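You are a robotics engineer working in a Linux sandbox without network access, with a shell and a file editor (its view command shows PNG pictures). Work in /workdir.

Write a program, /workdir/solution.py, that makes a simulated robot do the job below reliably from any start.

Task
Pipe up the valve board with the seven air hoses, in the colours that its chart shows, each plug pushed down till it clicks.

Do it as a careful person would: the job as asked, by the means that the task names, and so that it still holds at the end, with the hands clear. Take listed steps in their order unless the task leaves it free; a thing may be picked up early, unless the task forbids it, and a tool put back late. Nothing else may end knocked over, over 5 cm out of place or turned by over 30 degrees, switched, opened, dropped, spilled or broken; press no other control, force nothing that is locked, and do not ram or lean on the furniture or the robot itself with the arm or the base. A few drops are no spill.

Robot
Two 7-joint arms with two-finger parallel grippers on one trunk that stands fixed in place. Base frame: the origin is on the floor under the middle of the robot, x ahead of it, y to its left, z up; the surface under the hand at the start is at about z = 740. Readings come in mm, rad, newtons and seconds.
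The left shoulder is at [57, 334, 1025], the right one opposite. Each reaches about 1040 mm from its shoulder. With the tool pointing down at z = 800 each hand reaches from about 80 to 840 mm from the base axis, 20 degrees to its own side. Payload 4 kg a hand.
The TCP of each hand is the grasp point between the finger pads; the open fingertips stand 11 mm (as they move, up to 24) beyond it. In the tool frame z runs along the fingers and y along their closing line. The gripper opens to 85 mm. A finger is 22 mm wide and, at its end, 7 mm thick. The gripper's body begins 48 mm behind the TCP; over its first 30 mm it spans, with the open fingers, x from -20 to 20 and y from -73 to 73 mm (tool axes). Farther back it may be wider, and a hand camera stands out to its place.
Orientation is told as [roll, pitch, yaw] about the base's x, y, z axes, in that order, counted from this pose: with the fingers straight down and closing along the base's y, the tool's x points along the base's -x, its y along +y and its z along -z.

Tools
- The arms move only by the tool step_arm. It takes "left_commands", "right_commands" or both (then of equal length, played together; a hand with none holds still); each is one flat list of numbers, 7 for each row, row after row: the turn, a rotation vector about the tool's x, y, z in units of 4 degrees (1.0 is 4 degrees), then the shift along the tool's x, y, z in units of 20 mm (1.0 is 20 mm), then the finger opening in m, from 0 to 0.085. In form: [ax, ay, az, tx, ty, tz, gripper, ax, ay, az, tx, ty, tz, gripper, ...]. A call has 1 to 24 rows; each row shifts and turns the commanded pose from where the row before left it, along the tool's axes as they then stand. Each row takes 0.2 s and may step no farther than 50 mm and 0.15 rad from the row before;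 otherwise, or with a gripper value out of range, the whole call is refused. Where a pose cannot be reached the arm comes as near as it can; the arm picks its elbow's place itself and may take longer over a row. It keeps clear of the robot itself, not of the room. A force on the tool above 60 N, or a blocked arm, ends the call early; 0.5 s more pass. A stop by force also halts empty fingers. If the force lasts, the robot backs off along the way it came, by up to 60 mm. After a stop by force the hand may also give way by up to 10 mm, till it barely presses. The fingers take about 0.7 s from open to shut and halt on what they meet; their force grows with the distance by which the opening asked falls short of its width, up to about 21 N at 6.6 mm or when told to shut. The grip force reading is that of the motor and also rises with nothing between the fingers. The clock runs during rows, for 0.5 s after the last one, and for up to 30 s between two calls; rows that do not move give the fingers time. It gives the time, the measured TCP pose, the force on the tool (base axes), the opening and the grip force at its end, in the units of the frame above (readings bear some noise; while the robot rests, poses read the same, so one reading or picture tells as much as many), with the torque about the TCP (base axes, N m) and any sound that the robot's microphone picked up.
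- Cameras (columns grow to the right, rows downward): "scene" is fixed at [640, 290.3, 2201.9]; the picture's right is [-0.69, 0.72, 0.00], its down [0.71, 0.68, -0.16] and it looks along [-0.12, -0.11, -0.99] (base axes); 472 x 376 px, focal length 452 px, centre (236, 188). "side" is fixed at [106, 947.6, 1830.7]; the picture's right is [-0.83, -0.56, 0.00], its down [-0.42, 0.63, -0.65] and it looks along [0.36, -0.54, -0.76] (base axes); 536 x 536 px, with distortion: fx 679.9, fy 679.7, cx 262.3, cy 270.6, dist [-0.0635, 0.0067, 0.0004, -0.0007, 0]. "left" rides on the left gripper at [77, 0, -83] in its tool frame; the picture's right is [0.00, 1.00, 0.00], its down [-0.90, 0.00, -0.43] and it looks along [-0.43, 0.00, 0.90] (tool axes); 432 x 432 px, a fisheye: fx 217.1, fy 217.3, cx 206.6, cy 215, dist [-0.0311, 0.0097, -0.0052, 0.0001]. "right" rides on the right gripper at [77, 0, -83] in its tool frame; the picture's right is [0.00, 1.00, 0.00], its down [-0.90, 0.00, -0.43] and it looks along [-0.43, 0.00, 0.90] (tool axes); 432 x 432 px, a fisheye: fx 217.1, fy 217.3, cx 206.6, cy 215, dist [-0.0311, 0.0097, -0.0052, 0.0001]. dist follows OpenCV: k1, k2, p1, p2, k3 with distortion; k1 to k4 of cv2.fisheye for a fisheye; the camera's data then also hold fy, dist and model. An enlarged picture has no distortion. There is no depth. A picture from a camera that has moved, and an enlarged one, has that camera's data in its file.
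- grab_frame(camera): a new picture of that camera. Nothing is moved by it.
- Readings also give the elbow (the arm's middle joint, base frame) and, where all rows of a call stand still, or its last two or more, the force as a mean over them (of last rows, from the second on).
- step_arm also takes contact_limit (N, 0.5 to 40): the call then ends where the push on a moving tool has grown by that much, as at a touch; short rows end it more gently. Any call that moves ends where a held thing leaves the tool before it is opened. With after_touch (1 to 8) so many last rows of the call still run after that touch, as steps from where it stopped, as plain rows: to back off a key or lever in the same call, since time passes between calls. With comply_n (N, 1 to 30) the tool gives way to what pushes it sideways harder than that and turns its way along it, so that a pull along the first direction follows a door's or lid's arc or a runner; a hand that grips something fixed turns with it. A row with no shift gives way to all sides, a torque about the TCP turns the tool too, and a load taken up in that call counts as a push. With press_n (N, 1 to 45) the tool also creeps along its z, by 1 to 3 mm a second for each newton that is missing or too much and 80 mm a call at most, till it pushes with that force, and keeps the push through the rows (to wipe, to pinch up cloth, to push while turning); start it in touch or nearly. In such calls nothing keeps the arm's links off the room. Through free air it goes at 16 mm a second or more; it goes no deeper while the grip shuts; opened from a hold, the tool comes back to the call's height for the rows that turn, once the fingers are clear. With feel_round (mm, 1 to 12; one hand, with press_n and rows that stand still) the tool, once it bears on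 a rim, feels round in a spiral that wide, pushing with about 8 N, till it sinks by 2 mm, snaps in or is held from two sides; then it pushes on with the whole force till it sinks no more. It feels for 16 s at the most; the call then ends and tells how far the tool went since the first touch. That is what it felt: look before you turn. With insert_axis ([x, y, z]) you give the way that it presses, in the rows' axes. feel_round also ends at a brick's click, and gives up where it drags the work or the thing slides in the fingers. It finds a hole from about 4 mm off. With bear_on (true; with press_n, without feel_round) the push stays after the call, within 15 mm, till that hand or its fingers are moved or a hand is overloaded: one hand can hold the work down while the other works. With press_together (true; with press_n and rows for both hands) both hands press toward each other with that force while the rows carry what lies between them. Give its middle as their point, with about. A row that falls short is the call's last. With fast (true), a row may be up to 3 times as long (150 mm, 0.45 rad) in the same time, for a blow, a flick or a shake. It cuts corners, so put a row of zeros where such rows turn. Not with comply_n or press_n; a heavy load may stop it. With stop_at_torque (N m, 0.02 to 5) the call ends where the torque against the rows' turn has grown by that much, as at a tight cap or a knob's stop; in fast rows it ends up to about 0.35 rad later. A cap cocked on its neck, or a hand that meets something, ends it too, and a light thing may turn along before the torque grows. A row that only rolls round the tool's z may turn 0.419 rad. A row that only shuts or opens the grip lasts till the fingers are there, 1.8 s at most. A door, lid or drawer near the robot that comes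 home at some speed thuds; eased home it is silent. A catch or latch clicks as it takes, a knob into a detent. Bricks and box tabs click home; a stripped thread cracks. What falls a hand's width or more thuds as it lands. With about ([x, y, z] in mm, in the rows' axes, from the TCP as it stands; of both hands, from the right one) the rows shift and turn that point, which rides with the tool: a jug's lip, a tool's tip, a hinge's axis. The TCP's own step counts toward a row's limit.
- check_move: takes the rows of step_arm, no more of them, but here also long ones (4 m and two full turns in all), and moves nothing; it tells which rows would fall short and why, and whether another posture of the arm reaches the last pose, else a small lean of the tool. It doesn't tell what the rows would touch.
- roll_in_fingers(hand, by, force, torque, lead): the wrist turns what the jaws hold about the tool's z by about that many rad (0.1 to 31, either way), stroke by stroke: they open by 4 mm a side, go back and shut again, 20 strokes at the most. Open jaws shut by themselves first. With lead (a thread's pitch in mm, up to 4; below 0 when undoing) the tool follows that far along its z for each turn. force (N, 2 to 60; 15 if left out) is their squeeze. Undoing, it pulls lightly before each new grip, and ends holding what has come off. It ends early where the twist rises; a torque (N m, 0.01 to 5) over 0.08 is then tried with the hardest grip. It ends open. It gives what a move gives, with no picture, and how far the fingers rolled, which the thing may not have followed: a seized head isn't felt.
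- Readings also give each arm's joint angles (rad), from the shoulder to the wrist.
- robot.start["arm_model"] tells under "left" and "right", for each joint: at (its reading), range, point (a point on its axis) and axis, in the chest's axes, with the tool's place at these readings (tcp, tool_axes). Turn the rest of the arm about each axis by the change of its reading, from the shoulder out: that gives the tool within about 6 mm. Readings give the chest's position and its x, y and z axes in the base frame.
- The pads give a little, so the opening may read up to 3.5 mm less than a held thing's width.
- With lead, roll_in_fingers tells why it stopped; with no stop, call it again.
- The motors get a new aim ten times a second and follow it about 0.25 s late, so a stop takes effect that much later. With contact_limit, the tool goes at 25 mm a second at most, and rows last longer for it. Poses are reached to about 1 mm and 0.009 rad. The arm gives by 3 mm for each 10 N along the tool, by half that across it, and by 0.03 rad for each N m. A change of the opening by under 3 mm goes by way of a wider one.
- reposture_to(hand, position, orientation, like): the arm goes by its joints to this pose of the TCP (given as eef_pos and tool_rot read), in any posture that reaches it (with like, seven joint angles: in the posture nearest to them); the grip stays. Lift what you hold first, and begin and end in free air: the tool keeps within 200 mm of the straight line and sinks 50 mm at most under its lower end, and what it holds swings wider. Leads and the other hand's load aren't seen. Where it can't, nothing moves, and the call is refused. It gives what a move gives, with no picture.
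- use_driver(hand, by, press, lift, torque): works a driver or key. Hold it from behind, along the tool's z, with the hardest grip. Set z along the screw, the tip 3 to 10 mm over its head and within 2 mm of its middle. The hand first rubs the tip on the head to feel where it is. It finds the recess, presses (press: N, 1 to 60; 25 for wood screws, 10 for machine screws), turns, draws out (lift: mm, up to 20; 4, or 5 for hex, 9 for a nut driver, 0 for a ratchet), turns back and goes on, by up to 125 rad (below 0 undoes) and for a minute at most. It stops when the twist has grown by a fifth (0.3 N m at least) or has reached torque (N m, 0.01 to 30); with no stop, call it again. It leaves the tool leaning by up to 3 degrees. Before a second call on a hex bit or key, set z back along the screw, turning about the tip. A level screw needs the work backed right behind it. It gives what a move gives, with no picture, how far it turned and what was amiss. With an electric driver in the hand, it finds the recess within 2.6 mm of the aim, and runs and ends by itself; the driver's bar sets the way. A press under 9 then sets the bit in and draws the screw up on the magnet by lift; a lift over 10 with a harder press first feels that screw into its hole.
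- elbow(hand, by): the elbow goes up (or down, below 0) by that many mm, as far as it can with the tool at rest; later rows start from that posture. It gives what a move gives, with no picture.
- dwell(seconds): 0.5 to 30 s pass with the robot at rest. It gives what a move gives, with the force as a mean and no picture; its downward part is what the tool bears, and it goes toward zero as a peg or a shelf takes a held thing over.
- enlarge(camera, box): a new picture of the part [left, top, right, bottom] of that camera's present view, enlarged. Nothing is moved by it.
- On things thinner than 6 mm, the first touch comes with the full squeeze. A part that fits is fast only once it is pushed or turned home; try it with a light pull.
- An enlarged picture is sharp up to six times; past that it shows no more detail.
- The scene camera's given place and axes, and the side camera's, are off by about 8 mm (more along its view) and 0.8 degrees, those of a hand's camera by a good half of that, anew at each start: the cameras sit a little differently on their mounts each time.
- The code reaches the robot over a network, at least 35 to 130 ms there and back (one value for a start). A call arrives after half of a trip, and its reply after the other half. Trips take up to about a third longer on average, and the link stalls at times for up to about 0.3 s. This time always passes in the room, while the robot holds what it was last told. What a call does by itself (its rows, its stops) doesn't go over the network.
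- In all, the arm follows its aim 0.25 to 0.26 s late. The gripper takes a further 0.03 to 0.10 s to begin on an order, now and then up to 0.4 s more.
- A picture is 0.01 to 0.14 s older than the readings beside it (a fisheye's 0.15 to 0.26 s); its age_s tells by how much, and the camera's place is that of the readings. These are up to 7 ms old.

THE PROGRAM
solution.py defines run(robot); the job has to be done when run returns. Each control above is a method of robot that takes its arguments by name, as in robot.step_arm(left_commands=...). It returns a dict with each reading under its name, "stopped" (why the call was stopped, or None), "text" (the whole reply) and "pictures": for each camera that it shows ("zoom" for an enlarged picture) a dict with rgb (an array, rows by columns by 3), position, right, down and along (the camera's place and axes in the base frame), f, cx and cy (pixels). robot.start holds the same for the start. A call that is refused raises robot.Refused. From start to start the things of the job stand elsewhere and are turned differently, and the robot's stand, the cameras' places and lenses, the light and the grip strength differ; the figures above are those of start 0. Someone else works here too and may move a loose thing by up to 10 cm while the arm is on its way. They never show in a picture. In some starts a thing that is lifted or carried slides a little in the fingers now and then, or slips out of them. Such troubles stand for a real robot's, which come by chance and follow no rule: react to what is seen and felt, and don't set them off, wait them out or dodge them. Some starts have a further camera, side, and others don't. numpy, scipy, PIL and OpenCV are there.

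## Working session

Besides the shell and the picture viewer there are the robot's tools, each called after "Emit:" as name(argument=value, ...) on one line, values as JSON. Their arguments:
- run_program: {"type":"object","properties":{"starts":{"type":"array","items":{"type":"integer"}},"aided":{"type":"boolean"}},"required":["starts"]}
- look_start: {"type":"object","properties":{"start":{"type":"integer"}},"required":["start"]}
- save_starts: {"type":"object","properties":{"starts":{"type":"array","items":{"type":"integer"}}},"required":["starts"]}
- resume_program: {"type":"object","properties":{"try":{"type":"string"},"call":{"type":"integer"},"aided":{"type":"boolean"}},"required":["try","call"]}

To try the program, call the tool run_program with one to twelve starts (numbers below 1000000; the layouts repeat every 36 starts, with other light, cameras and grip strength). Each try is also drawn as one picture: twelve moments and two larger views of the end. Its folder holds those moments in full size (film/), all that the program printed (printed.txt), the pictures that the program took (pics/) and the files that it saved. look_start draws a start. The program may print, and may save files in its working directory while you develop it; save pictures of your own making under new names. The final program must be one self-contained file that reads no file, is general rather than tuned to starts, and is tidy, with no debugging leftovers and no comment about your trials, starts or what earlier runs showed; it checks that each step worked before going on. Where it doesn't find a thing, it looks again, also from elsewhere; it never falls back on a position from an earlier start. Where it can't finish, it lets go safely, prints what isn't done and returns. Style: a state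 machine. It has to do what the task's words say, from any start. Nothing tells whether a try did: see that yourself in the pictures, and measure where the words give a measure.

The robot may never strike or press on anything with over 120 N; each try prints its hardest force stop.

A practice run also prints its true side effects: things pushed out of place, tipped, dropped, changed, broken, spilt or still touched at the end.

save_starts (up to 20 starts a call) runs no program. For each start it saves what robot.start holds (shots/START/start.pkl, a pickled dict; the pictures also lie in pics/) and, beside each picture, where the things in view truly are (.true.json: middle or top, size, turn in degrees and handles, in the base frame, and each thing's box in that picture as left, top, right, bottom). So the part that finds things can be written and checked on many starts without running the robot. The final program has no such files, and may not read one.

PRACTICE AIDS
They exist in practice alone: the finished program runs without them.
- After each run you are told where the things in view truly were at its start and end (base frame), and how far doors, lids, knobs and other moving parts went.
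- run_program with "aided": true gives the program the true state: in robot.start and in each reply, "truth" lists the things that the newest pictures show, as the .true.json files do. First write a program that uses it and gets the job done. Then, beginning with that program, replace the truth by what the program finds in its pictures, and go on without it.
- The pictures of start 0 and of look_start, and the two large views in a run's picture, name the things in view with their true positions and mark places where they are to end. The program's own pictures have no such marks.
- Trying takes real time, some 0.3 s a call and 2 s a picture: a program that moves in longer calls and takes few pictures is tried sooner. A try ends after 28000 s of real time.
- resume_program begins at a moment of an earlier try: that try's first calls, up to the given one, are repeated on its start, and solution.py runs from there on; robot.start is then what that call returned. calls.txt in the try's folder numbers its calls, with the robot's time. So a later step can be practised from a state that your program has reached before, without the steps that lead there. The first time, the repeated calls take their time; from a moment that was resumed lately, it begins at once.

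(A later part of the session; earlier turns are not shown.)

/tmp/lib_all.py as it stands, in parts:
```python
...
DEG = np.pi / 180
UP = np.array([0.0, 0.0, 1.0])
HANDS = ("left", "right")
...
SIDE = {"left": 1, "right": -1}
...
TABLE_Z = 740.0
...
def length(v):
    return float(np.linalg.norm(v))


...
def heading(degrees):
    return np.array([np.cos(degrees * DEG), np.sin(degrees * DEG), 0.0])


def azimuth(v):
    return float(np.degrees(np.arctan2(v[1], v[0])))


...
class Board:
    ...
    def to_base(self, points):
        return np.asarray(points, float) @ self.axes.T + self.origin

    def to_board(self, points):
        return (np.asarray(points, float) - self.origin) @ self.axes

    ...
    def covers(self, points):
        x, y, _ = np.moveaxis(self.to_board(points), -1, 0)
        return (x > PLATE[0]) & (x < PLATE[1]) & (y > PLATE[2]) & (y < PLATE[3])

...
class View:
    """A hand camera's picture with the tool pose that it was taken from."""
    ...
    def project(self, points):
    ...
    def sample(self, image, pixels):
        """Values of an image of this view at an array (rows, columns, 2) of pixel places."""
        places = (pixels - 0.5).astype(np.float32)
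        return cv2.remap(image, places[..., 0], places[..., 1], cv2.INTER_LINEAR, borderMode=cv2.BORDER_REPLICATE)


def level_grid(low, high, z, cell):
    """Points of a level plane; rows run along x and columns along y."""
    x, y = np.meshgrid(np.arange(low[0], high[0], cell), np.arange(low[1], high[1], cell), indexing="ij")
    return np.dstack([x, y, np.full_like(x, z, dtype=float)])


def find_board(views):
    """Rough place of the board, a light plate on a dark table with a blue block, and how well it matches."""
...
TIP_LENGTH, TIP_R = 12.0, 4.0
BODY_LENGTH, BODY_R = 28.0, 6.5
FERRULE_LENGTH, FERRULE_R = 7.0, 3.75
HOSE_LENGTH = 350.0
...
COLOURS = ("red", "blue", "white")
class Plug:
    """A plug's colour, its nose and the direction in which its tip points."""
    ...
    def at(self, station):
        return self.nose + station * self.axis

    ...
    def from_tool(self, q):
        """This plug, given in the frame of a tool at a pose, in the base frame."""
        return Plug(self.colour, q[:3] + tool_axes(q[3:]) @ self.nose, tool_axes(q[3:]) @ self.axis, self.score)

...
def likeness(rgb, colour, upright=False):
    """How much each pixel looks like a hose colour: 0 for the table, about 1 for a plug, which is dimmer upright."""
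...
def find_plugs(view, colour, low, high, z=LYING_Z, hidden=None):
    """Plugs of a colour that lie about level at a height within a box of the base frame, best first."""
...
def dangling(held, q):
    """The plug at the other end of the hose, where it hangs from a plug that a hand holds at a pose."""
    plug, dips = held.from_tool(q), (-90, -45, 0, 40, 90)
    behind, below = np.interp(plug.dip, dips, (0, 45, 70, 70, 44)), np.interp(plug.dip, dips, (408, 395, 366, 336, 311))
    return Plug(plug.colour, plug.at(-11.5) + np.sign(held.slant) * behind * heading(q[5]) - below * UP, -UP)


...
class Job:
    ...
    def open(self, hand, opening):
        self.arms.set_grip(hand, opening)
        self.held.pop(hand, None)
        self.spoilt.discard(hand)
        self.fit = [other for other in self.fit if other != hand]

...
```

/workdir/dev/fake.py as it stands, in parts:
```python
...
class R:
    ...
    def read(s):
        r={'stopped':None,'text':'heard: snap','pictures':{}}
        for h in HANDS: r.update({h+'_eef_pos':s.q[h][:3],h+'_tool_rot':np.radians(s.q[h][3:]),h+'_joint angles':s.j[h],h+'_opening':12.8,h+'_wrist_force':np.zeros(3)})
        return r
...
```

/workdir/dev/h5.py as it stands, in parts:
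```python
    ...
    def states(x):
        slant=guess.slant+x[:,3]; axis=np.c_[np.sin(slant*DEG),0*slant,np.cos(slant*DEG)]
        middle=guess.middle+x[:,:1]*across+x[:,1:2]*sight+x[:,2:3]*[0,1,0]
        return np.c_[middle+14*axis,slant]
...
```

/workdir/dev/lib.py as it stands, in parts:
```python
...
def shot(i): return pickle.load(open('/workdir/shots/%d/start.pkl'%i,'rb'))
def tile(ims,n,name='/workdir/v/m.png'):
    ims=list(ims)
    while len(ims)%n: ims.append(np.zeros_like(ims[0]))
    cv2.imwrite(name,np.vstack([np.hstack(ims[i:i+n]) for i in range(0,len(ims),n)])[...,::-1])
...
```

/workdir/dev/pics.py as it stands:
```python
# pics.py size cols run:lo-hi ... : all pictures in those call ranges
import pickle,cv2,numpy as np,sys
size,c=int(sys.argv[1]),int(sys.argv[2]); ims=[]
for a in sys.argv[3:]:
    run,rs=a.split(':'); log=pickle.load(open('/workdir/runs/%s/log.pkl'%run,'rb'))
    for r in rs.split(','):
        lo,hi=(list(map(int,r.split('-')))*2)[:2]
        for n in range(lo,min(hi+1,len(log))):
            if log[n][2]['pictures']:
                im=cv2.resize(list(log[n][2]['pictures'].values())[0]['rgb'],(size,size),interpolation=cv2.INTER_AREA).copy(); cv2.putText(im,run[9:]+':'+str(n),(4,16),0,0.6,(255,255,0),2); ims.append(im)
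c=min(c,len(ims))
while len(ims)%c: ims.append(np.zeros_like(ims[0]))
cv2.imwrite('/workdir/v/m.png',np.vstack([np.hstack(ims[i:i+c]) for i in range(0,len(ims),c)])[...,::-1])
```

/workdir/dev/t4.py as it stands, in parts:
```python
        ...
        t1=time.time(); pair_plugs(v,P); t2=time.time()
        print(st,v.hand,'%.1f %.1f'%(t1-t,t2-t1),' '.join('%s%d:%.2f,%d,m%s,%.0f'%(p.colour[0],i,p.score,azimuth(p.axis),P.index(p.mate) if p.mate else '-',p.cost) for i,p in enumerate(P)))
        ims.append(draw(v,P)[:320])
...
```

View /workdir/v/m.png

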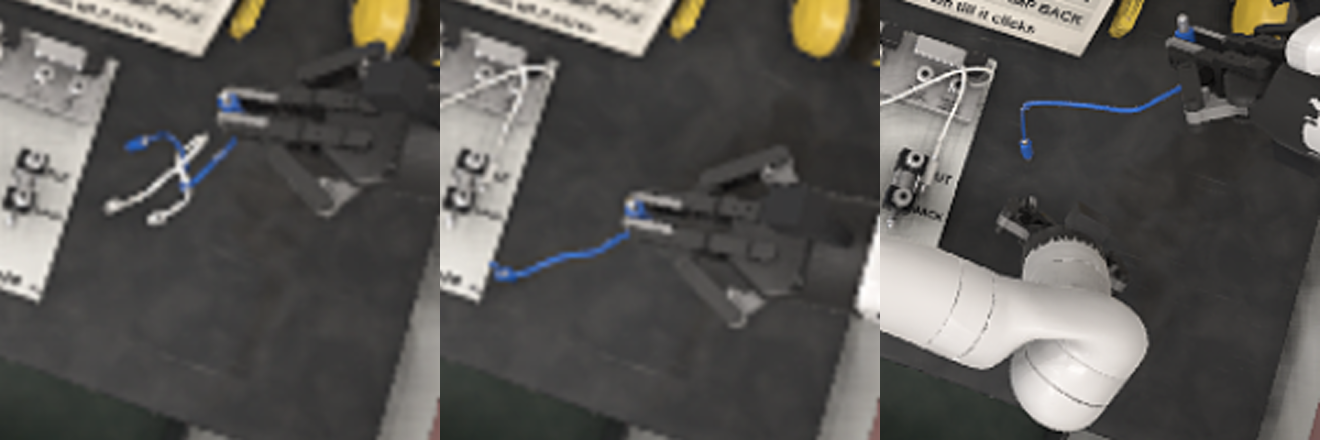

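```bash
cd /workdir && ls shots | head -50 | tr '\n' ' '; ls shots/0 shots/0/pics; cat dev/lib.py | head -50; python3 - <<'E'
import json,glob
for f in glob.glob('/workdir/shots/13/**/*scene*.true.json',recursive=True):
    d=json.load(open(f)); d=d if isinstance(d,list) else d.get('things',d)
    for t in d: print(t)
E
```

```text
0 1 10 11 12 13 14 15 16 17 18 19 2 20 21 22 23 24 25 26 27 28 29 3 30 31 32 33 34 35 4 5 6 7 8 9 shots/0:
pics
start.pkl

shots/0/pics:
000_left.json
000_left.png
000_left.true.json
000_right.json
000_right.png
000_right.true.json
000_scene.json
000_scene.png
000_scene.true.json
000_side.json
000_side.png
000_side.true.json
import glob,pickle,json,time
_src=''.join(open(f).read() for f in sorted(glob.glob('/workdir/src/[a-y]_*.py')))
open('/tmp/lib_all.py','w').write(_src)
exec(compile(_src,'/tmp/lib_all.py','exec'),globals())
def shot(i): return pickle.load(open('/workdir/shots/%d/start.pkl'%i,'rb'))
def tile(ims,n,name='/workdir/v/m.png'):
    ims=list(ims)
    while len(ims)%n: ims.append(np.zeros_like(ims[0]))
    cv2.imwrite(name,np.vstack([np.hstack(ims[i:i+n]) for i in range(0,len(ims),n)])[...,::-1])
np.set_printoptions(linewidth=200,suppress=True,precision=2)
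def views_of(path):
    log=pickle.load(open(path,'rb')); out=[]; last=log[0][2]
    for n,k,r in log:
        if 'left_eef_pos' in r: last=r
        if n in('grab_frame','enlarge') and k['camera'] in HANDS:
            v=View(list(r['pictures'].values())[0],last[k['camera']+'_eef_pos']); v.hand=k['camera']; v.truth=r.get('truth'); v.reading=last; out.append(v)
    return out
def draw(v,plugs,scale=1,im=None):
    im=cv2.resize(v.rgb,None,fx=scale,fy=scale,interpolation=cv2.INTER_CUBIC) if im is None else im
    for p in plugs:
        for u in v.project(body_outline(p,v.position)[0])*scale: cv2.circle(im,(int(u[0]),int(u[1])),1 if scale*v.f>500 else 0,(0,255,0),-1)
        u=v.project(p.at(12))*scale; cv2.circle(im,(int(u[0]),int(u[1])),2,(255,255,0),-1)
    return im
{'name': 'red air hose', 'centre': [461.0, 444.0, 743.0], 'corners': [[425.0, 360.0, 746.0], [464.0, 352.0, 746.0], [490.0, 512.0, 742.0], [459.0, 517.0, 742.0]], 'top_z': 746.0, 'box': [86, 119, 142, 159]}
{'name': 'red hose plug', 'centre': [420.0, 338.0, 746.0], 'size': [13.0, 13.0, 47.0], 'yaw': 169.0, 'tilt': 90, 'foot_top_z': [740.0, 753.0], 'box': [134, 158, 150, 168]}
{'name': 'red hose plug', 'centre': [460.0, 330.0, 746.0], 'size': [13.0, 13.0, 47.0], 'yaw': -10.0, 'tilt': 90, 'foot_top_z': [740.0, 753.0], 'box': [141, 146, 157, 156]}
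{'name': 'blue air hose', 'centre': [527.0, 450.0, 743.0], 'corners': [[502.0, 362.0, 746.0], [541.0, 360.0, 746.0], [547.0, 521.0, 742.0], [519.0, 527.0, 742.0]], 'top_z': 746.0, 'box': [91, 99, 133, 129]}
{'name': 'blue hose plug', 'centre': [500.0, 340.0, 746.0], 'size': [13.0, 13.0, 47.0], 'yaw': 176.0, 'tilt': 90, 'foot_top_z': [740.0, 753.0], 'box': [148, 133, 160, 140]}
{'name': 'blue hose plug', 'centre': [540.0, 337.0, 746.0], 'size': [13.0, 13.0, 47.0], 'yaw': -3.0, 'tilt': 90, 'foot_top_z': [740.0, 753.0]}
{'name': 'blue air hose', 'centre': [441.0, -293.0, 744.0], 'corners': [[391.0, -349.0, 744.0], [417.0, -368.0, 742.0], [506.0, -225.0, 746.0], [465.0, -205.0, 746.0]], 'top_z': 746.0, 'box': [336, 214, 389, 259]}
{'name': 'blue hose plug', 'centre': [476.0, -185.0, 746.0], 'size': [13.0, 13.0, 47.0], 'yaw': 150.0, 'tilt': 90, 'foot_top_z': [740.0, 753.0], 'box': [324, 201, 337, 215]}
{'name': 'blue hose plug', 'centre': [518.0, -206.0, 746.0], 'size': [13.0, 13.0, 47.0], 'yaw': 149.0, 'tilt': 90, 'foot_top_z': [739.0, 753.0]}
{'name': 'blue air hose', 'centre': [650.0, 424.0, 744.0], 'corners': [[616.0, 492.0, 746.0], [660.0, 337.0, 746.0], [696.0, 341.0, 746.0], [643.0, 497.0, 743.0]], 'top_z': 746.0, 'box': [114, 69, 124, 84]}
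{'name': 'blue hose plug', 'centre': [667.0, 315.0, 746.0], 'size': [13.0, 13.0, 47.0], 'yaw': 18.0, 'tilt': 90, 'foot_top_z': [739.0, 754.0], 'box': [179, 82, 189, 87]}
{'name': 'blue hose plug', 'centre': [703.0, 320.0, 746.0], 'size': [13.0, 13.0, 47.0], 'yaw': 20.0, 'tilt': 90, 'foot_top_z': [739.0, 754.0], 'box': [176, 70, 192, 75]}
{'name': 'white air hose', 'centre': [418.0, -316.0, 744.0], 'corners': [[392.0, -222.0, 746.0], [407.0, -391.0, 747.0], [438.0, -389.0, 743.0], [425.0, -232.0, 747.0]], 'top_z': 748.0, 'box': [335, 241, 400, 260]}
{'name': 'white hose plug', 'centre': [387.0, -200.0, 746.0], 'size': [13.0, 13.0, 47.0], 'yaw': -168.0, 'tilt': 90, 'foot_top_z': [738.0, 754.0], 'box': [317, 238, 335, 244]}
{'name': 'white hose plug', 'centre': [420.0, -210.0, 747.0], 'size': [13.0, 13.0, 47.0], 'yaw': -155.0, 'tilt': 88, 'foot_top_z': [738.0, 755.0]}
{'name': 'white air hose', 'centre': [595.0, 420.0, 743.0], 'corners': [[573.0, 330.0, 746.0], [610.0, 331.0, 746.0], [610.0, 495.0, 742.0], [583.0, 497.0, 742.0]], 'top_z': 746.0}
```

```bash
cd /workdir && cat > dev/lay.py <<'E'
import json,glob,numpy as np,cv2
def things(s):
    d=json.load(open('/workdir/shots/%d/pics/000_scene.true.json'%s)); return d if isinstance(d,list) else d.get('things',d)
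ims=[];nover=0
for s in range(36):
    T=things(s); H=[t for t in T if t['name'].endswith('air hose')]
    im=np.full((200,330,3),60,np.uint8); cx=np.mean([h['centre'][0] for h in H])
    polys=[]
    for h in H:
        c=np.array(h['corners'])[:,:2]; polys.append(cv2.convexHull(c.astype(np.float32)))
    ov=[]
    for i in range(len(H)):
        for j in range(i):
            a,_=cv2.intersectConvexConvex(polys[i],polys[j])
            if a>1: ov.append('%s%d/%s%d:%d'%(H[i]['name'][0],H[i]['top_z']-740,H[j]['name'][0],H[j]['top_z']-740,a))
    nover+=bool(ov)
    if ov: print(s,len(H),ov)
print(nover)
E
python3 dev/lay.py
```

```text
7 6 ['w7/b11:1354']
9 6 ['w6/r7:123']
13 6 ['w8/b6:1750']
14 6 ['b7/r6:1498']
15 6 ['b7/r7:2327']
17 6 ['w7/b8:1703']
20 6 ['w6/b9:252']
24 6 ['b8/r6:1311']
26 6 ['b6/r10:958']
27 6 ['b6/r6:65']
28 6 ['w6/b10:2230']
30 6 ['w11/b6:12']
31 6 ['w7/b8:1167']
32 6 ['w7/b7:562']
14
```

```bash
cd /workdir && python3 dev/pics.py 256 5 026_start2:93,109-152; python3 - <<'E'
import pickle,numpy as np
log=pickle.load(open('/workdir/runs/026_start2/log.pkl','rb'))
for n in list(range(101,112))+list(range(123,134))+list(range(136,152)):
    r=log[n][2]
    if log[n][0]=='step_arm' and 'truth' in r:
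        T=[(np.round(t['centre']).astype(int).tolist(),t.get('tilt')) for t in r['truth'] if t['centre'][1]<-60 and 'white' in t['name']]
        print(n,np.round(r['right_eef_pos']),r['left_opening'],T)
print(log[109][2]['pictures']['zoom']['rgb'].shape)
E
```

```text
101 [ 461. -189.  815.] 23.5 [([473, -298, 758], None), ([461, -187, 797], 90), ([502, -189, 746], 90)]
102 [ 460. -188. 1343.] 23.5 [([446, -202, 1141], None), ([460, -172, 1334], 145), ([449, -200, 940], 4)]
103 [ 484. -169. 1192.] 23.5 [([479, -213, 994], None), ([485, -153, 1183], 145), ([496, -256, 798], 10)]
104 [ 484. -169. 1147.] 23.5 [([453, -188, 955], None), ([484, -153, 1139], 145), ([475, -185, 763], 15)]
105 [ 484. -169. 1157.] 23.5 [([482, -188, 957], None), ([484, -153, 1148], 145), ([524, -193, 763], 16)]
106 [ 484. -169. 1148.] 23.5 [([481, -201, 954], None), ([484, -153, 1139], 145), ([494, -201, 763], 13)]
107 [ 484. -170. 1148.] 60.3 [([455, -205, 955], None), ([484, -153, 1139], 145), ([455, -241, 763], 15)]
108 [ 484. -169. 1148.] 60.3 [([455, -205, 955], None), ([483, -153, 1139], 145), ([455, -241, 763], 15)]
110 [ 484. -169. 1148.] 60.3 [([455, -205, 955], None), ([484, -153, 1139], 145), ([455, -241, 763], 15)]
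123 [ 484. -169. 1148.] 27.7 [([468, -203, 985], None), ([484, -153, 1139], 145), ([495, -201, 808], 11)]
124 [ 484. -169. 1148.] 27.7 [([469, -191, 954], None), ([484, -153, 1139], 145), ([503, -180, 763], 16)]
125 [ 485. -168. 1343.] 27.7 [([475, -181, 1140], None), ([486, -152, 1334], 145), ([485, -178, 939], 4)]
126 [ 564. -169. 1193.] 27.7 [([570, -177, 991], None), ([565, -153, 1184], 145), ([604, -168, 793], 9)]
127 [ 564. -168. 1147.] 27.7 [([554, -194, 953], None), ([566, -152, 1138], 145), ([593, -197, 764], 11)]
128 [ 565. -169. 1157.] 27.7 [([556, -189, 959], None), ([566, -153, 1148], 145), ([586, -189, 764], 9)]
129 [ 565. -169. 1148.] 27.7 [([549, -191, 954], None), ([566, -153, 1139], 145), ([585, -190, 763], 13)]
130 [ 565. -169. 1148.] 60.2 [([549, -191, 954], None), ([566, -152, 1139], 145), ([585, -190, 763], 13)]
131 [ 565. -169. 1148.] 60.2 [([549, -191, 954], None), ([566, -152, 1139], 145), ([585, -190, 763], 13)]
133 [ 565. -169. 1148.] 60.2 [([549, -191, 954], None), ([566, -153, 1139], 145), ([585, -190, 763], 13)]
136 [ 565. -169. 1148.] 27.6 [([553, -191, 954], None), ([566, -152, 1139], 145), ([587, -190, 764], 8)]
137 [ 565. -169. 1148.] 27.6 [([553, -192, 954], None), ([566, -152, 1139], 145), ([587, -190, 764], 9)]
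138 [ 565. -169. 1148.] 27.6 [([554, -192, 954], None), ([566, -152, 1139], 145), ([587, -190, 764], 8)]
139 [ 565. -169. 1148.] 12.8 [([554, -191, 954], None), ([566, -152, 1139], 145), ([587, -189, 764], 7)]
141 [ 565. -169. 1148.] 27.7 [([554, -191, 954], None), ([566, -152, 1139], 145), ([587, -190, 764], 8)]
142 [ 565. -169. 1148.] 27.7 [([563, -190, 954], None), ([566, -152, 1139], 145), ([591, -189, 764], 5)]
143 [ 565. -169. 1148.] 27.7 [([564, -192, 954], None), ([566, -152, 1139], 145), ([591, -189, 764], 6)]
144 [ 565. -169. 1148.] 27.7 [([564, -191, 954], None), ([566, -152, 1139], 145), ([591, -189, 764], 5)]
145 [ 565. -169. 1148.] 12.9 [([564, -191, 954], None), ([566, -152, 1139], 145), ([591, -189, 764], 5)]
147 [ 565. -169. 1148.] 27.7 [([564, -191, 954], None), ([566, -152, 1139], 145), ([591, -189, 764], 5)]
148 [ 565. -169. 1148.] 27.7 [([588, -192, 954], None), ([566, -152, 1139], 145), ([620, -190, 764], 7)]
149 [ 565. -169. 1148.] 27.7 [([589, -190, 953], None), ([566, -152, 1139], 145), ([624, -188, 764], 6)]
150 [ 565. -169. 1148.] 27.7 [([590, -191, 954], None), ([566, -152, 1139], 145), ([624, -189, 764], 6)]
151 [ 565. -169. 1148.] 0.2 [([590, -191, 954], None), ([566, -152, 1139], 145), ([624, -188, 764], 6)]
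(432, 432, 3)
```

View /workdir/v/m.png

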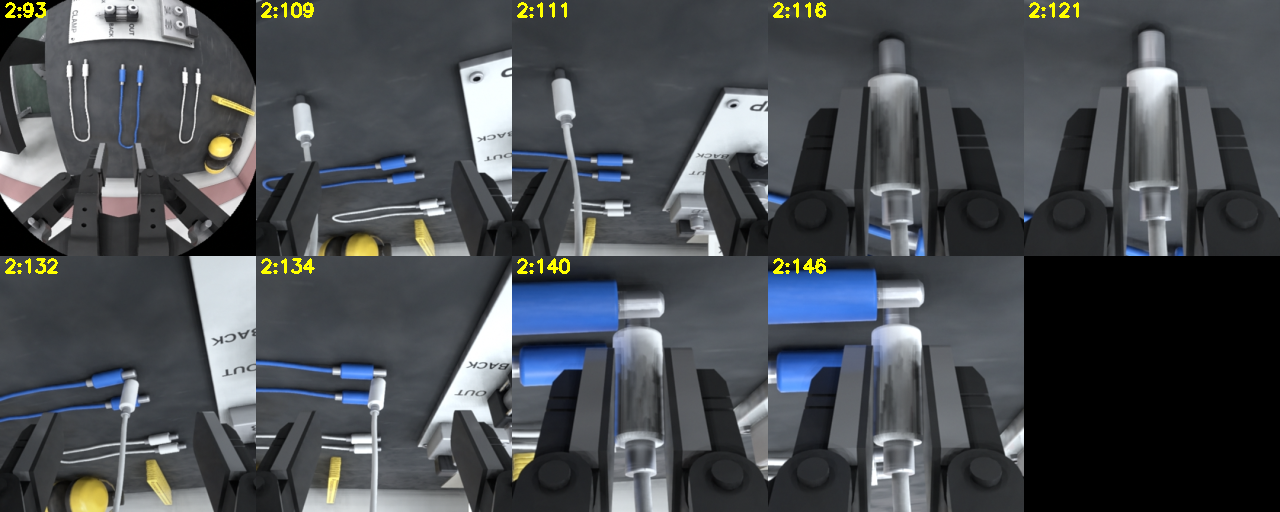

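```bash
cd /workdir && cat > dev/hang.py <<'E'
import sys
exec(open('/workdir/dev/lib.py').read())
# free-hanging length: truth against the model
for run in sys.argv[1:]:
    log=pickle.load(open('/workdir/runs/%s/log.pkl'%run,'rb')); S=pickle.load(open('/workdir/runs/%s/states.pkl'%run,'rb'))
    for k,(n,name,blob) in enumerate(S):
        if name!='take': continue
        d=pickle.loads(blob)['d']; (h,p),=d['held'].items(); p=Plug(p['d']['colour'],p['d']['nose'],p['d']['axis'])
        out=[]
        for m in range(n-1,n+6):
            r=log[m][2]
            if 'truth' not in r or log[m][0]!='step_arm': continue
            q=np.r_[r[h+'_eef_pos'],np.degrees(r[h+'_tool_rot'])]; e=dangling(p,q).at(-11.5)
            T=[t for t in r['truth'] if t['name']==p.colour+' hose plug' and t['tilt']<45 and length((t['centre']-e)[:2])<110]
            if T:
                t=min(T,key=lambda t:length(t['centre']-e)); o=t['centre']-e
                out.append('z%d:(%d,%d,%d|%d)'%(e[2]-763.5,o@heading(q[5]),o@heading(q[5]+90),o[2]-(o[:2]@o[:2])/780,t['tilt']))
        if out: print(run[9:],n,'dip%d'%p.from_tool(q).dip,*out)
E
python3 dev/hang.py 026_start2 026_start5 026_start13 | cut -c1-190; python3 - <<'E'
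import pickle,numpy as np
log=pickle.load(open('/workdir/runs/026_start2/log.pkl','rb'))
for n in list(range(141,152)):
    r=log[n][2]
    if log[n][0]=='step_arm': print(n,np.round(r['left_eef_pos']),np.round(np.degrees(r['left_tool_rot'])),r['left_wrist_force'],len(log[n][1]['left_commands'])//7,np.round(r['left_joint angles'],2))
E
```

```text
2 29 dip-60 z184:(17,-28,-5|5) z34:(1,18,-4|6) z-10:(7,-25,10|1) z0:(15,6,0|3) z-10:(15,4,10|4) z-11:(15,4,11|4) z-11:(15,4,11|4)
2 48 dip89 z34:(-16,30,6|2) z34:(-28,30,4|2) z-11:(-21,30,10|0) z-2:(-24,28,2|3) z-11:(-23,28,12|3) z-11:(-23,28,12|3)
2 103 dip-57 z185:(-4,-10,-8|4) z34:(70,12,-6|10) z-10:(0,-8,10|15) z-1:(7,40,-1|16) z-10:(15,10,9|13) z-10:(55,-27,4|15) z-10:(55,-27,4|15)
2 126 dip-57 z184:(-7,0,-9|4) z35:(-19,39,-8|9) z-11:(10,30,10|11) z-1:(2,21,0|9) z-10:(3,20,9|13) z-10:(3,21,9|13) z-10:(3,21,9|13)
5 29 dip-57 z186:(43,-30,-2|7) z34:(-30,36,-5|11) z-11:(-6,-15,10|14) z-2:(0,-10,2|3) z-11:(2,-7,11|8) z-11:(3,-8,11|8) z-11:(3,-8,11|8)
5 49 dip89 z33:(2,-23,12|7) z33:(-19,-44,5|11) z-12:(2,-13,12|8) z-2:(-13,-9,2|5) z-11:(-11,-8,11|5) z-11:(-11,-8,11|5)
5 262 dip-57 z183:(43,26,-12|6) z33:(-33,-32,-12|10) z-12:(-2,-10,11|18) z-2:(-4,-13,3|11) z-12:(-2,-11,11|16) z-12:(-1,-11,11|16) z-12:(-2,-11,11|16)
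5 281 dip89 z33:(-10,-21,0|4) z33:(-20,-43,-2|4) z-11:(-18,-35,8|0) z-2:(-29,-28,0|0) z-11:(-30,-27,10|0) z-11:(-30,-27,10|0)
5 339 dip-59 z182:(14,-4,-2|3) z33:(-20,-4,-4|4) z-12:(-49,0,9|7) z-3:(-6,6,4|3) z-12:(-4,5,12|7) z-12:(-4,5,12|6) z-12:(-4,5,12|6)
5 357 dip89 z33:(-1,29,3|2) z33:(-12,36,1|4) z-12:(-32,42,9|0) z-3:(-32,47,0|9) z-11:(-10,8,12|1) z-11:(-9,9,11|1)
5 414 dip-56 z184:(12,18,-8|3) z33:(39,31,-8|6) z-10:(-1,33,9|0) z-1:(3,30,0|7) z-10:(4,29,9|11) z-10:(4,29,9|11) z-10:(4,29,9|11)
5 433 dip89 z34:(-12,-25,3|4) z34:(-10,-32,3|5) z-10:(-7,-49,7|11) z-1:(-52,-33,-3|4) z-9:(-69,-23,3|4) z-10:(-62,-61,0|7)
5 451 dip89 z114:(-17,70,2|28) z34:(-10,-72,-14|11) z-10:(-42,-57,4|7) z-1:(-42,-56,-4|8) z-10:(-41,-56,4|9) z-9:(-41,-56,4|9)
5 509 dip-59 z184:(0,14,-2|6) z33:(-22,-20,-3|9) z-11:(28,0,10|12) z-2:(4,6,3|6) z-11:(5,7,11|9) z-11:(5,7,11|9)
5 527 dip89 z33:(-40,18,6|3) z33:(-43,20,4|3) z-11:(-16,27,11|2) z-3:(-19,25,4|2) z-12:(-19,26,13|2) z-12:(-19,26,13|2)
13 31 dip-59 z184:(0,-71,-1|13) z34:(-50,68,-4|18) z-11:(20,16,10|0) z-2:(8,-4,2|2) z-11:(8,-2,11|4) z-11:(8,-2,11|4) z-11:(8,-2,11|4)
13 49 dip89 z32:(-22,-36,14|9) z33:(-14,-43,6|11) z-11:(-8,11,12|1) z-3:(-13,-6,4|4) z-12:(-13,-6,12|4) z-11:(-11,-6,12|4)
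13 262 dip-56 z182:(-67,35,-1|12) z33:(0,57,-1|2) z-11:(40,95,0|16) z-2:(-28,63,-3|4) z-12:(15,74,4|14)
13 279 dip-56 z183:(-29,43,-10|6) z32:(-16,86,-9|11) z-13:(3,67,8|0) z-3:(-24,58,-1|11) z-12:(-22,59,6|14) z-13:(-24,70,5|13)
13 296 dip-56 z182:(-32,40,-10|7) z32:(-58,85,-11|13) z-13:(-47,57,6|6) z-4:(-40,80,-5|12) z-13:(-37,82,2|13) z-13:(-34,84,2|16)
13 313 dip-35 z182:(-21,21,-11|4) z31:(-51,49,-13|10) z-13:(-29,65,6|13) z-5:(-19,71,-1|7) z-14:(-16,74,6|14) z-14:(-17,73,6|12) z-14:(-17,74,6|12)
13 331 dip-56 z181:(-16,35,-11|6) z31:(-38,38,-13|8) z-14:(-55,64,4|13) z-4:(-28,79,-3|10) z-14:(-31,82,5|4) z-14:(-33,83,4|4)
13 348 dip-36 z181:(-19,11,-13|4) z30:(7,-6,-12|4) z-14:(-1,53,10|14) z-5:(-4,77,-2|12) z-14:(1,80,5|18) z-14:(1,80,5|18)
13 374 dip-55 z180:(-94,23,-25|18) z31:(-25,-12,-16|3) z-15:(-25,-34,10|31) z-5:(-23,-31,2|26) z-14:(-25,-32,10|32) z-15:(-16,-20,11|39)
13 387 dip-56 z179:(-41,11,-17|5) z29:(-26,-35,-17|4) z-16:(-43,-27,11|28) z-6:(-40,-27,3|20) z-15:(-43,-27,10|28) z-15:(-19,-29,11|33)
13 404 dip-36 z179:(-33,-12,-20|0) z28:(-5,22,-16|9) z-16:(-50,-20,10|27) z-7:(-47,-20,3|19) z-16:(-50,-20,11|27) z-16:(-50,-20,11|27) z-16:(-50,-20,11|27)
141 [ 569. -193.  784.] [  6. -39.   2.] [-0.2, -0.5, 0.2] 1 [ 0.83  1.22 -0.58  1.01  1.37  1.19  1.36]
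142 [ 576. -191.  784.] [  5. -33.   3.] [-0.5, 0.1, 0.0] 1 [ 0.78  1.23 -0.64  0.92  1.29  1.2   1.49]
143 [ 578. -193.  785.] [  5. -32.   2.] [-0.7, -0.2, -0.2] 1 [ 0.78  1.24 -0.64  0.9   1.28  1.21  1.52]
144 [ 577. -191.  784.] [  5. -33.   2.] [-0.6, 0.7, 0.7] 1 [ 0.78  1.24 -0.64  0.92  1.28  1.2   1.52]
145 [ 576. -192.  784.] [  5. -33.   2.] [0.1, 0.1, 0.3] 1 [ 0.78  1.24 -0.64  0.92  1.28  1.21  1.52]
147 [ 576. -192.  784.] [  5. -33.   2.] [0.0, 0.1, -0.4] 1 [ 0.78  1.24 -0.64  0.92  1.28  1.2   1.51]
148 [ 585. -191.  786.] [  5. -20.   3.] [0.4, -0.8, -0.6] 2 [ 0.74  1.31 -0.75  0.63  1.11  1.34  1.82]
149 [ 586. -190.  785.] [  5. -20.   3.] [0.0, 0.3, -0.4] 1 [ 0.74  1.31 -0.74  0.64  1.11  1.33  1.81]
150 [ 586. -192.  786.] [  4. -20.   4.] [-1.0, 0.2, -1.6] 1 [ 0.74  1.31 -0.75  0.63  1.1   1.33  1.82]
151 [ 586. -192.  786.] [  4. -20.   4.] [0.3, -0.4, 0.4] 1 [ 0.74  1.31 -0.75  0.63  1.1   1.33  1.82]
```

```bash
cd /workdir && cat > src/c_runs.py <<'E'


class Hose:
    """A loose hose as it lies: its plugs, its middle line from tip to tip, and the hoses that lie on it."""

    def __init__(self, plugs, line):
        self.plugs = plugs
        self.colour = plugs[0].colour
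        self.line = line
        self.under = []


def ridge(view, tint, points, ways):
    """How much a tint shows a hose that runs through points in level directions."""
    across = np.cross(UP, ways)
    spots = np.array([points + along * ways + aside * across for along in (-1.5, 1.5) for aside in (0, -4.5, 4.5)])
    middle, left, right = view.sample(tint, view.project(spots)).reshape(2, 3, -1).mean(axis=0)
    return np.clip(middle - 0.7 * np.minimum(left, right) - 0.3 * np.maximum(left, right), -0.1, 0.4)


def trace_hose(view, tint, plug, others):
    """Follows the hose from a lying plug; gives its middle line, and the plug at its far end or None."""
    step, bends = 5.0, np.arange(-27, 27.1, 4.5) * DEG
    start = np.r_[plug.at(-BODY_LENGTH - FERRULE_LENGTH)[:2], TABLE_Z + 4]
    lines, angles, scores = start[None, None], np.array([azimuth(-plug.axis) * DEG]), np.zeros(1)
    ends = [(-np.inf, None, None)]
    for count in range(int(HOSE_LENGTH / step) + 3):
        parents, turned = np.repeat(np.arange(len(angles)), len(bends)), np.tile(bends, len(angles))
        angles = angles[parents] + turned
        ways = np.c_[np.cos(angles), np.sin(angles), np.zeros(len(angles))]
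        points = lines[parents, -1] + step * ways
        scores = scores[parents] + ridge(view, tint, points - step / 2 * ways, ways) - 0.5 * turned ** 2
        order = np.argsort(-scores)
        cells = np.round(np.c_[points[order, :2] / 1.5, angles[order] / (7 * DEG)]) @ [1e6, 1e3, 1]
        kept = order[np.sort(np.unique(cells, return_index=True)[1])[:500]]
        lines, angles, scores = np.concatenate([lines[parents[kept]], points[kept, None]], axis=1), angles[kept], scores[kept]
        for other in others if count * step > HOSE_LENGTH - 35 else ():
            misses = np.linalg.norm((lines[:, -1] - other.at(-BODY_LENGTH - FERRULE_LENGTH))[:, :2], axis=1)
            for i in np.flatnonzero((misses < 5) & (ways[kept] @ other.axis > 0.8))[:1]:
                ends.append((scores[i] / count, lines[i], other))
    score, line, other = max(ends, key=lambda end: end[0])
    return (line, other) if score > 0.6 * scores[0] / count else (lines[0], None)


def find_hoses(view, plugs):
    """Pairs lying plugs by the hoses between them."""
    tints = {colour: likeness(view.rgb, colour) for colour in COLOURS}
    plugs, hoses = sorted(plugs, key=lambda plug: -plug.score), []
    stations = np.arange(TIP_LENGTH, -BODY_LENGTH - 5, -5)
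    while plugs:
        plug = plugs.pop(0)
        line, mate = trace_hose(view, tints[plug.colour], plug, [other for other in plugs if other.colour == plug.colour])
        line = [*map(plug.at, stations), *line]
        if mate:
            plugs.remove(mate)
            line += map(mate.at, stations[::-1])
        hoses.append(Hose([plug, mate] if mate else [plug], np.array(line)))
    return hoses


def crossings(a, b):
    """The places along two lines, as pairs of indices, where they cross."""
    one, other = np.diff(a.line, axis=0)[:, None], np.diff(b.line, axis=0)[None]
    offset = b.line[None, :-1] - a.line[:-1, None]
    area = np.cross(one, other)[..., 2] + 1e-9
    s, t = np.cross(offset, other)[..., 2] / area, np.cross(offset, one)[..., 2] / area
    return np.argwhere((s >= 0) & (s < 1) & (t >= 0) & (t < 1))
E
cat > dev/t1.py <<'E'
import sys
exec(open('/workdir/dev/lib.py').read())
ims=[]
for s in map(int,sys.argv[1].split(',')):
    st=shot(s); V=[View(st['pictures'][h],st[h+'_eef_pos']) for h in HANDS]; board,_=find_board(V)
    for h,view in zip(HANDS,V):
        def hidden(grid):
            x,y,_=np.moveaxis(board.to_board(grid),2,0)
            return board.covers(grid)|(x>70)|(np.abs(y)>600)|(y*SIDE[h]<0)
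        mid=board.to_base([-130,SIDE[h]*380,0])[:2]
        t=time.time(); plugs=[p for c in COLOURS for p in find_plugs(view,c,mid-250,mid+250,hidden=hidden)]; t1=time.time()
        hoses=find_hoses(view,plugs); t2=time.time()
        g=level_grid(mid-220,mid+220,744,1.5); im=view.sample(view.rgb,view.project(g)).copy()
        X=[(a,b,c) for a,b in itertools.combinations(hoses,2) for c in crossings(a,b)]
        for H in hoses:
            for p in H.line[::2]: cv2.circle(im,tuple(((p[1::-1]-mid[::-1]+220)/1.5).astype(int).tolist()),0,(0,255,0) if len(H.plugs)==2 else (255,0,255),-1)
        for a,b,c in X: cv2.circle(im,tuple(((a.line[c[0]][1::-1]-mid[::-1]+220)/1.5).astype(int).tolist()),5,(255,255,0),1)
        cv2.putText(im,'%d %s'%(s,h),(4,16),0,0.6,(255,255,0),2); ims.append(im)
        print(s,h,[H.colour[0]+str(len(H.plugs)) for H in hoses],len(X),'%.1f %.1f'%(t1-t,t2-t1))
tile(ims,4)
E
python3 dev/t1.py 7,13,14,15,17,28
```

```text
7 left ['w2', 'b2', 'r2', 'b2'] 4 1.5 0.9
7 right ['w2', 'w2', 'b2'] 0 1.6 0.7
13 left ['w2', 'b2', 'b2', 'r2'] 2 1.6 0.9
13 right ['w2', 'w2', 'b2'] 4 1.6 0.7
14 left ['w2', 'b2', 'r2', 'b2'] 2 1.6 0.9
14 right ['w2', 'w1', 'w1', 'b2'] 10 1.6 0.9
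15 left ['w2', 'b2', 'b2', 'r2'] 4 1.6 0.9
15 right ['w2', 'w1', 'w1', 'b2', 'w1'] 19 1.7 1.2
17 left ['w1', 'w1', 'r2', 'b2', 'b1', 'b1'] 27 1.6 1.4
17 right ['w2', 'w1', 'w1', 'b2', 'w1'] 8 1.6 1.2
28 left ['w2', 'b2', 'b2', 'r2'] 4 1.6 0.9
28 right ['w2', 'w1', 'w1', 'b2', 'w1', 'w1', 'w1', 'w1'] 38 1.5 1.7
```

View /workdir/v/m.png

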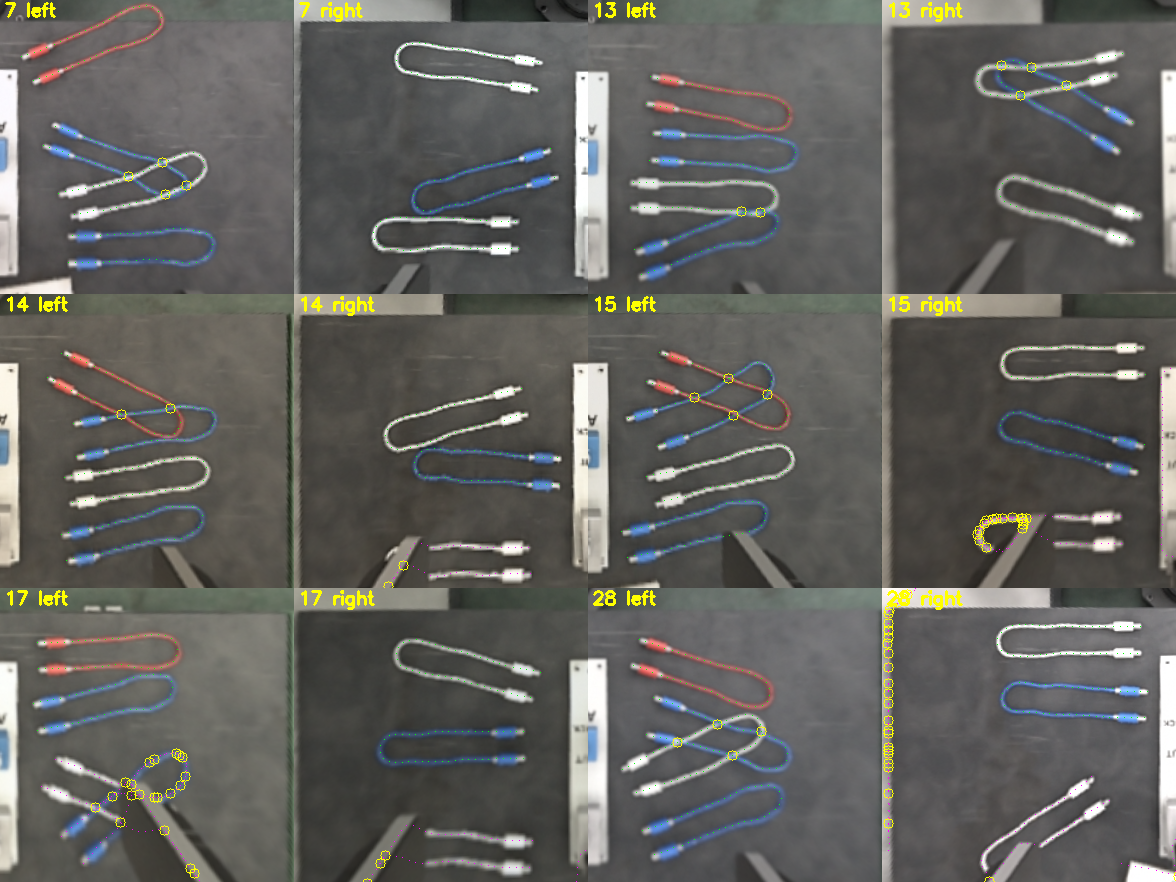

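```bash
cd /workdir && cat > dev/t2.py <<'E'
import sys
exec(open('/workdir/dev/lib.py').read())
out=[]
for s in range(36):
    H={}
    for f in glob.glob('/workdir/shots/%d/pics/*.true.json'%s):
        d=json.load(open(f)); d=d if isinstance(d,list) else d.get('things',d)
        for t in d:
            if t['name'].endswith('air hose'): H[tuple(t['centre'])]=t
    H=list(H.values()); P=[cv2.convexHull(np.array(h['corners'],np.float32)[:,:2].copy()) for h in H]
    ov=['%s%d/%s%d:%d'%(H[i]['name'][0],H[i]['top_z']-740,H[j]['name'][0],H[j]['top_z']-740,cv2.intersectConvexConvex(P[i],P[j])[0]) for i in range(len(H)) for j in range(i) if cv2.intersectConvexConvex(P[i],P[j])[0]>1]
    if ov or len(H)<7: out.append('%d(%d) %s'%(s,len(H),' '.join(ov)))
print('; '.join(out))
E
python3 dev/t2.py
```

```text
0(6) ; 1(6) ; 2(6) ; 3(6) ; 4(6) ; 5(6) ; 6(6) ; 7(6) w7/b11:1354; 8(6) ; 9(6) w6/r7:123; 10(6) ; 11(6) ; 12(6) ; 13(6) w8/b6:1750; 14(6) b7/r6:1498; 15(6) b7/r7:2327; 16(6) ; 17(6) w7/b8:1703; 18(6) ; 19(6) ; 20(6) w6/b9:252; 21(6) ; 22(6) ; 23(6) ; 24(6) b8/r6:1311; 25(6) ; 26(6) b6/r10:958; 27(6) b6/r6:65; 28(6) w6/b10:2230; 29(6) ; 30(6) w11/b6:12; 31(6) w7/b8:1167; 32(6) w7/b7:562; 33(6) ; 34(6) ; 35(6) 
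```

```bash
cd /workdir && cat > dev/t3.py <<'E'
import sys
exec(open('/workdir/dev/lib.py').read())
ims=[]
for s in range(36):
    st=shot(s); V=[View(st['pictures'][h],st[h+'_eef_pos']) for h in HANDS]; board,_=find_board(V)
    mid=board.to_base([-110,-370,0])[:2]; view=V[1]
    g=level_grid(mid-[200,170],mid+[200,170],744,2.4); im=view.sample(view.rgb,view.project(g)).copy()
    cv2.putText(im,'%d'%s,(4,16),0,0.6,(255,255,0),2); ims.append(im)
tile(ims,9)
E
python3 dev/t3.py
```

```text
(no output)
```

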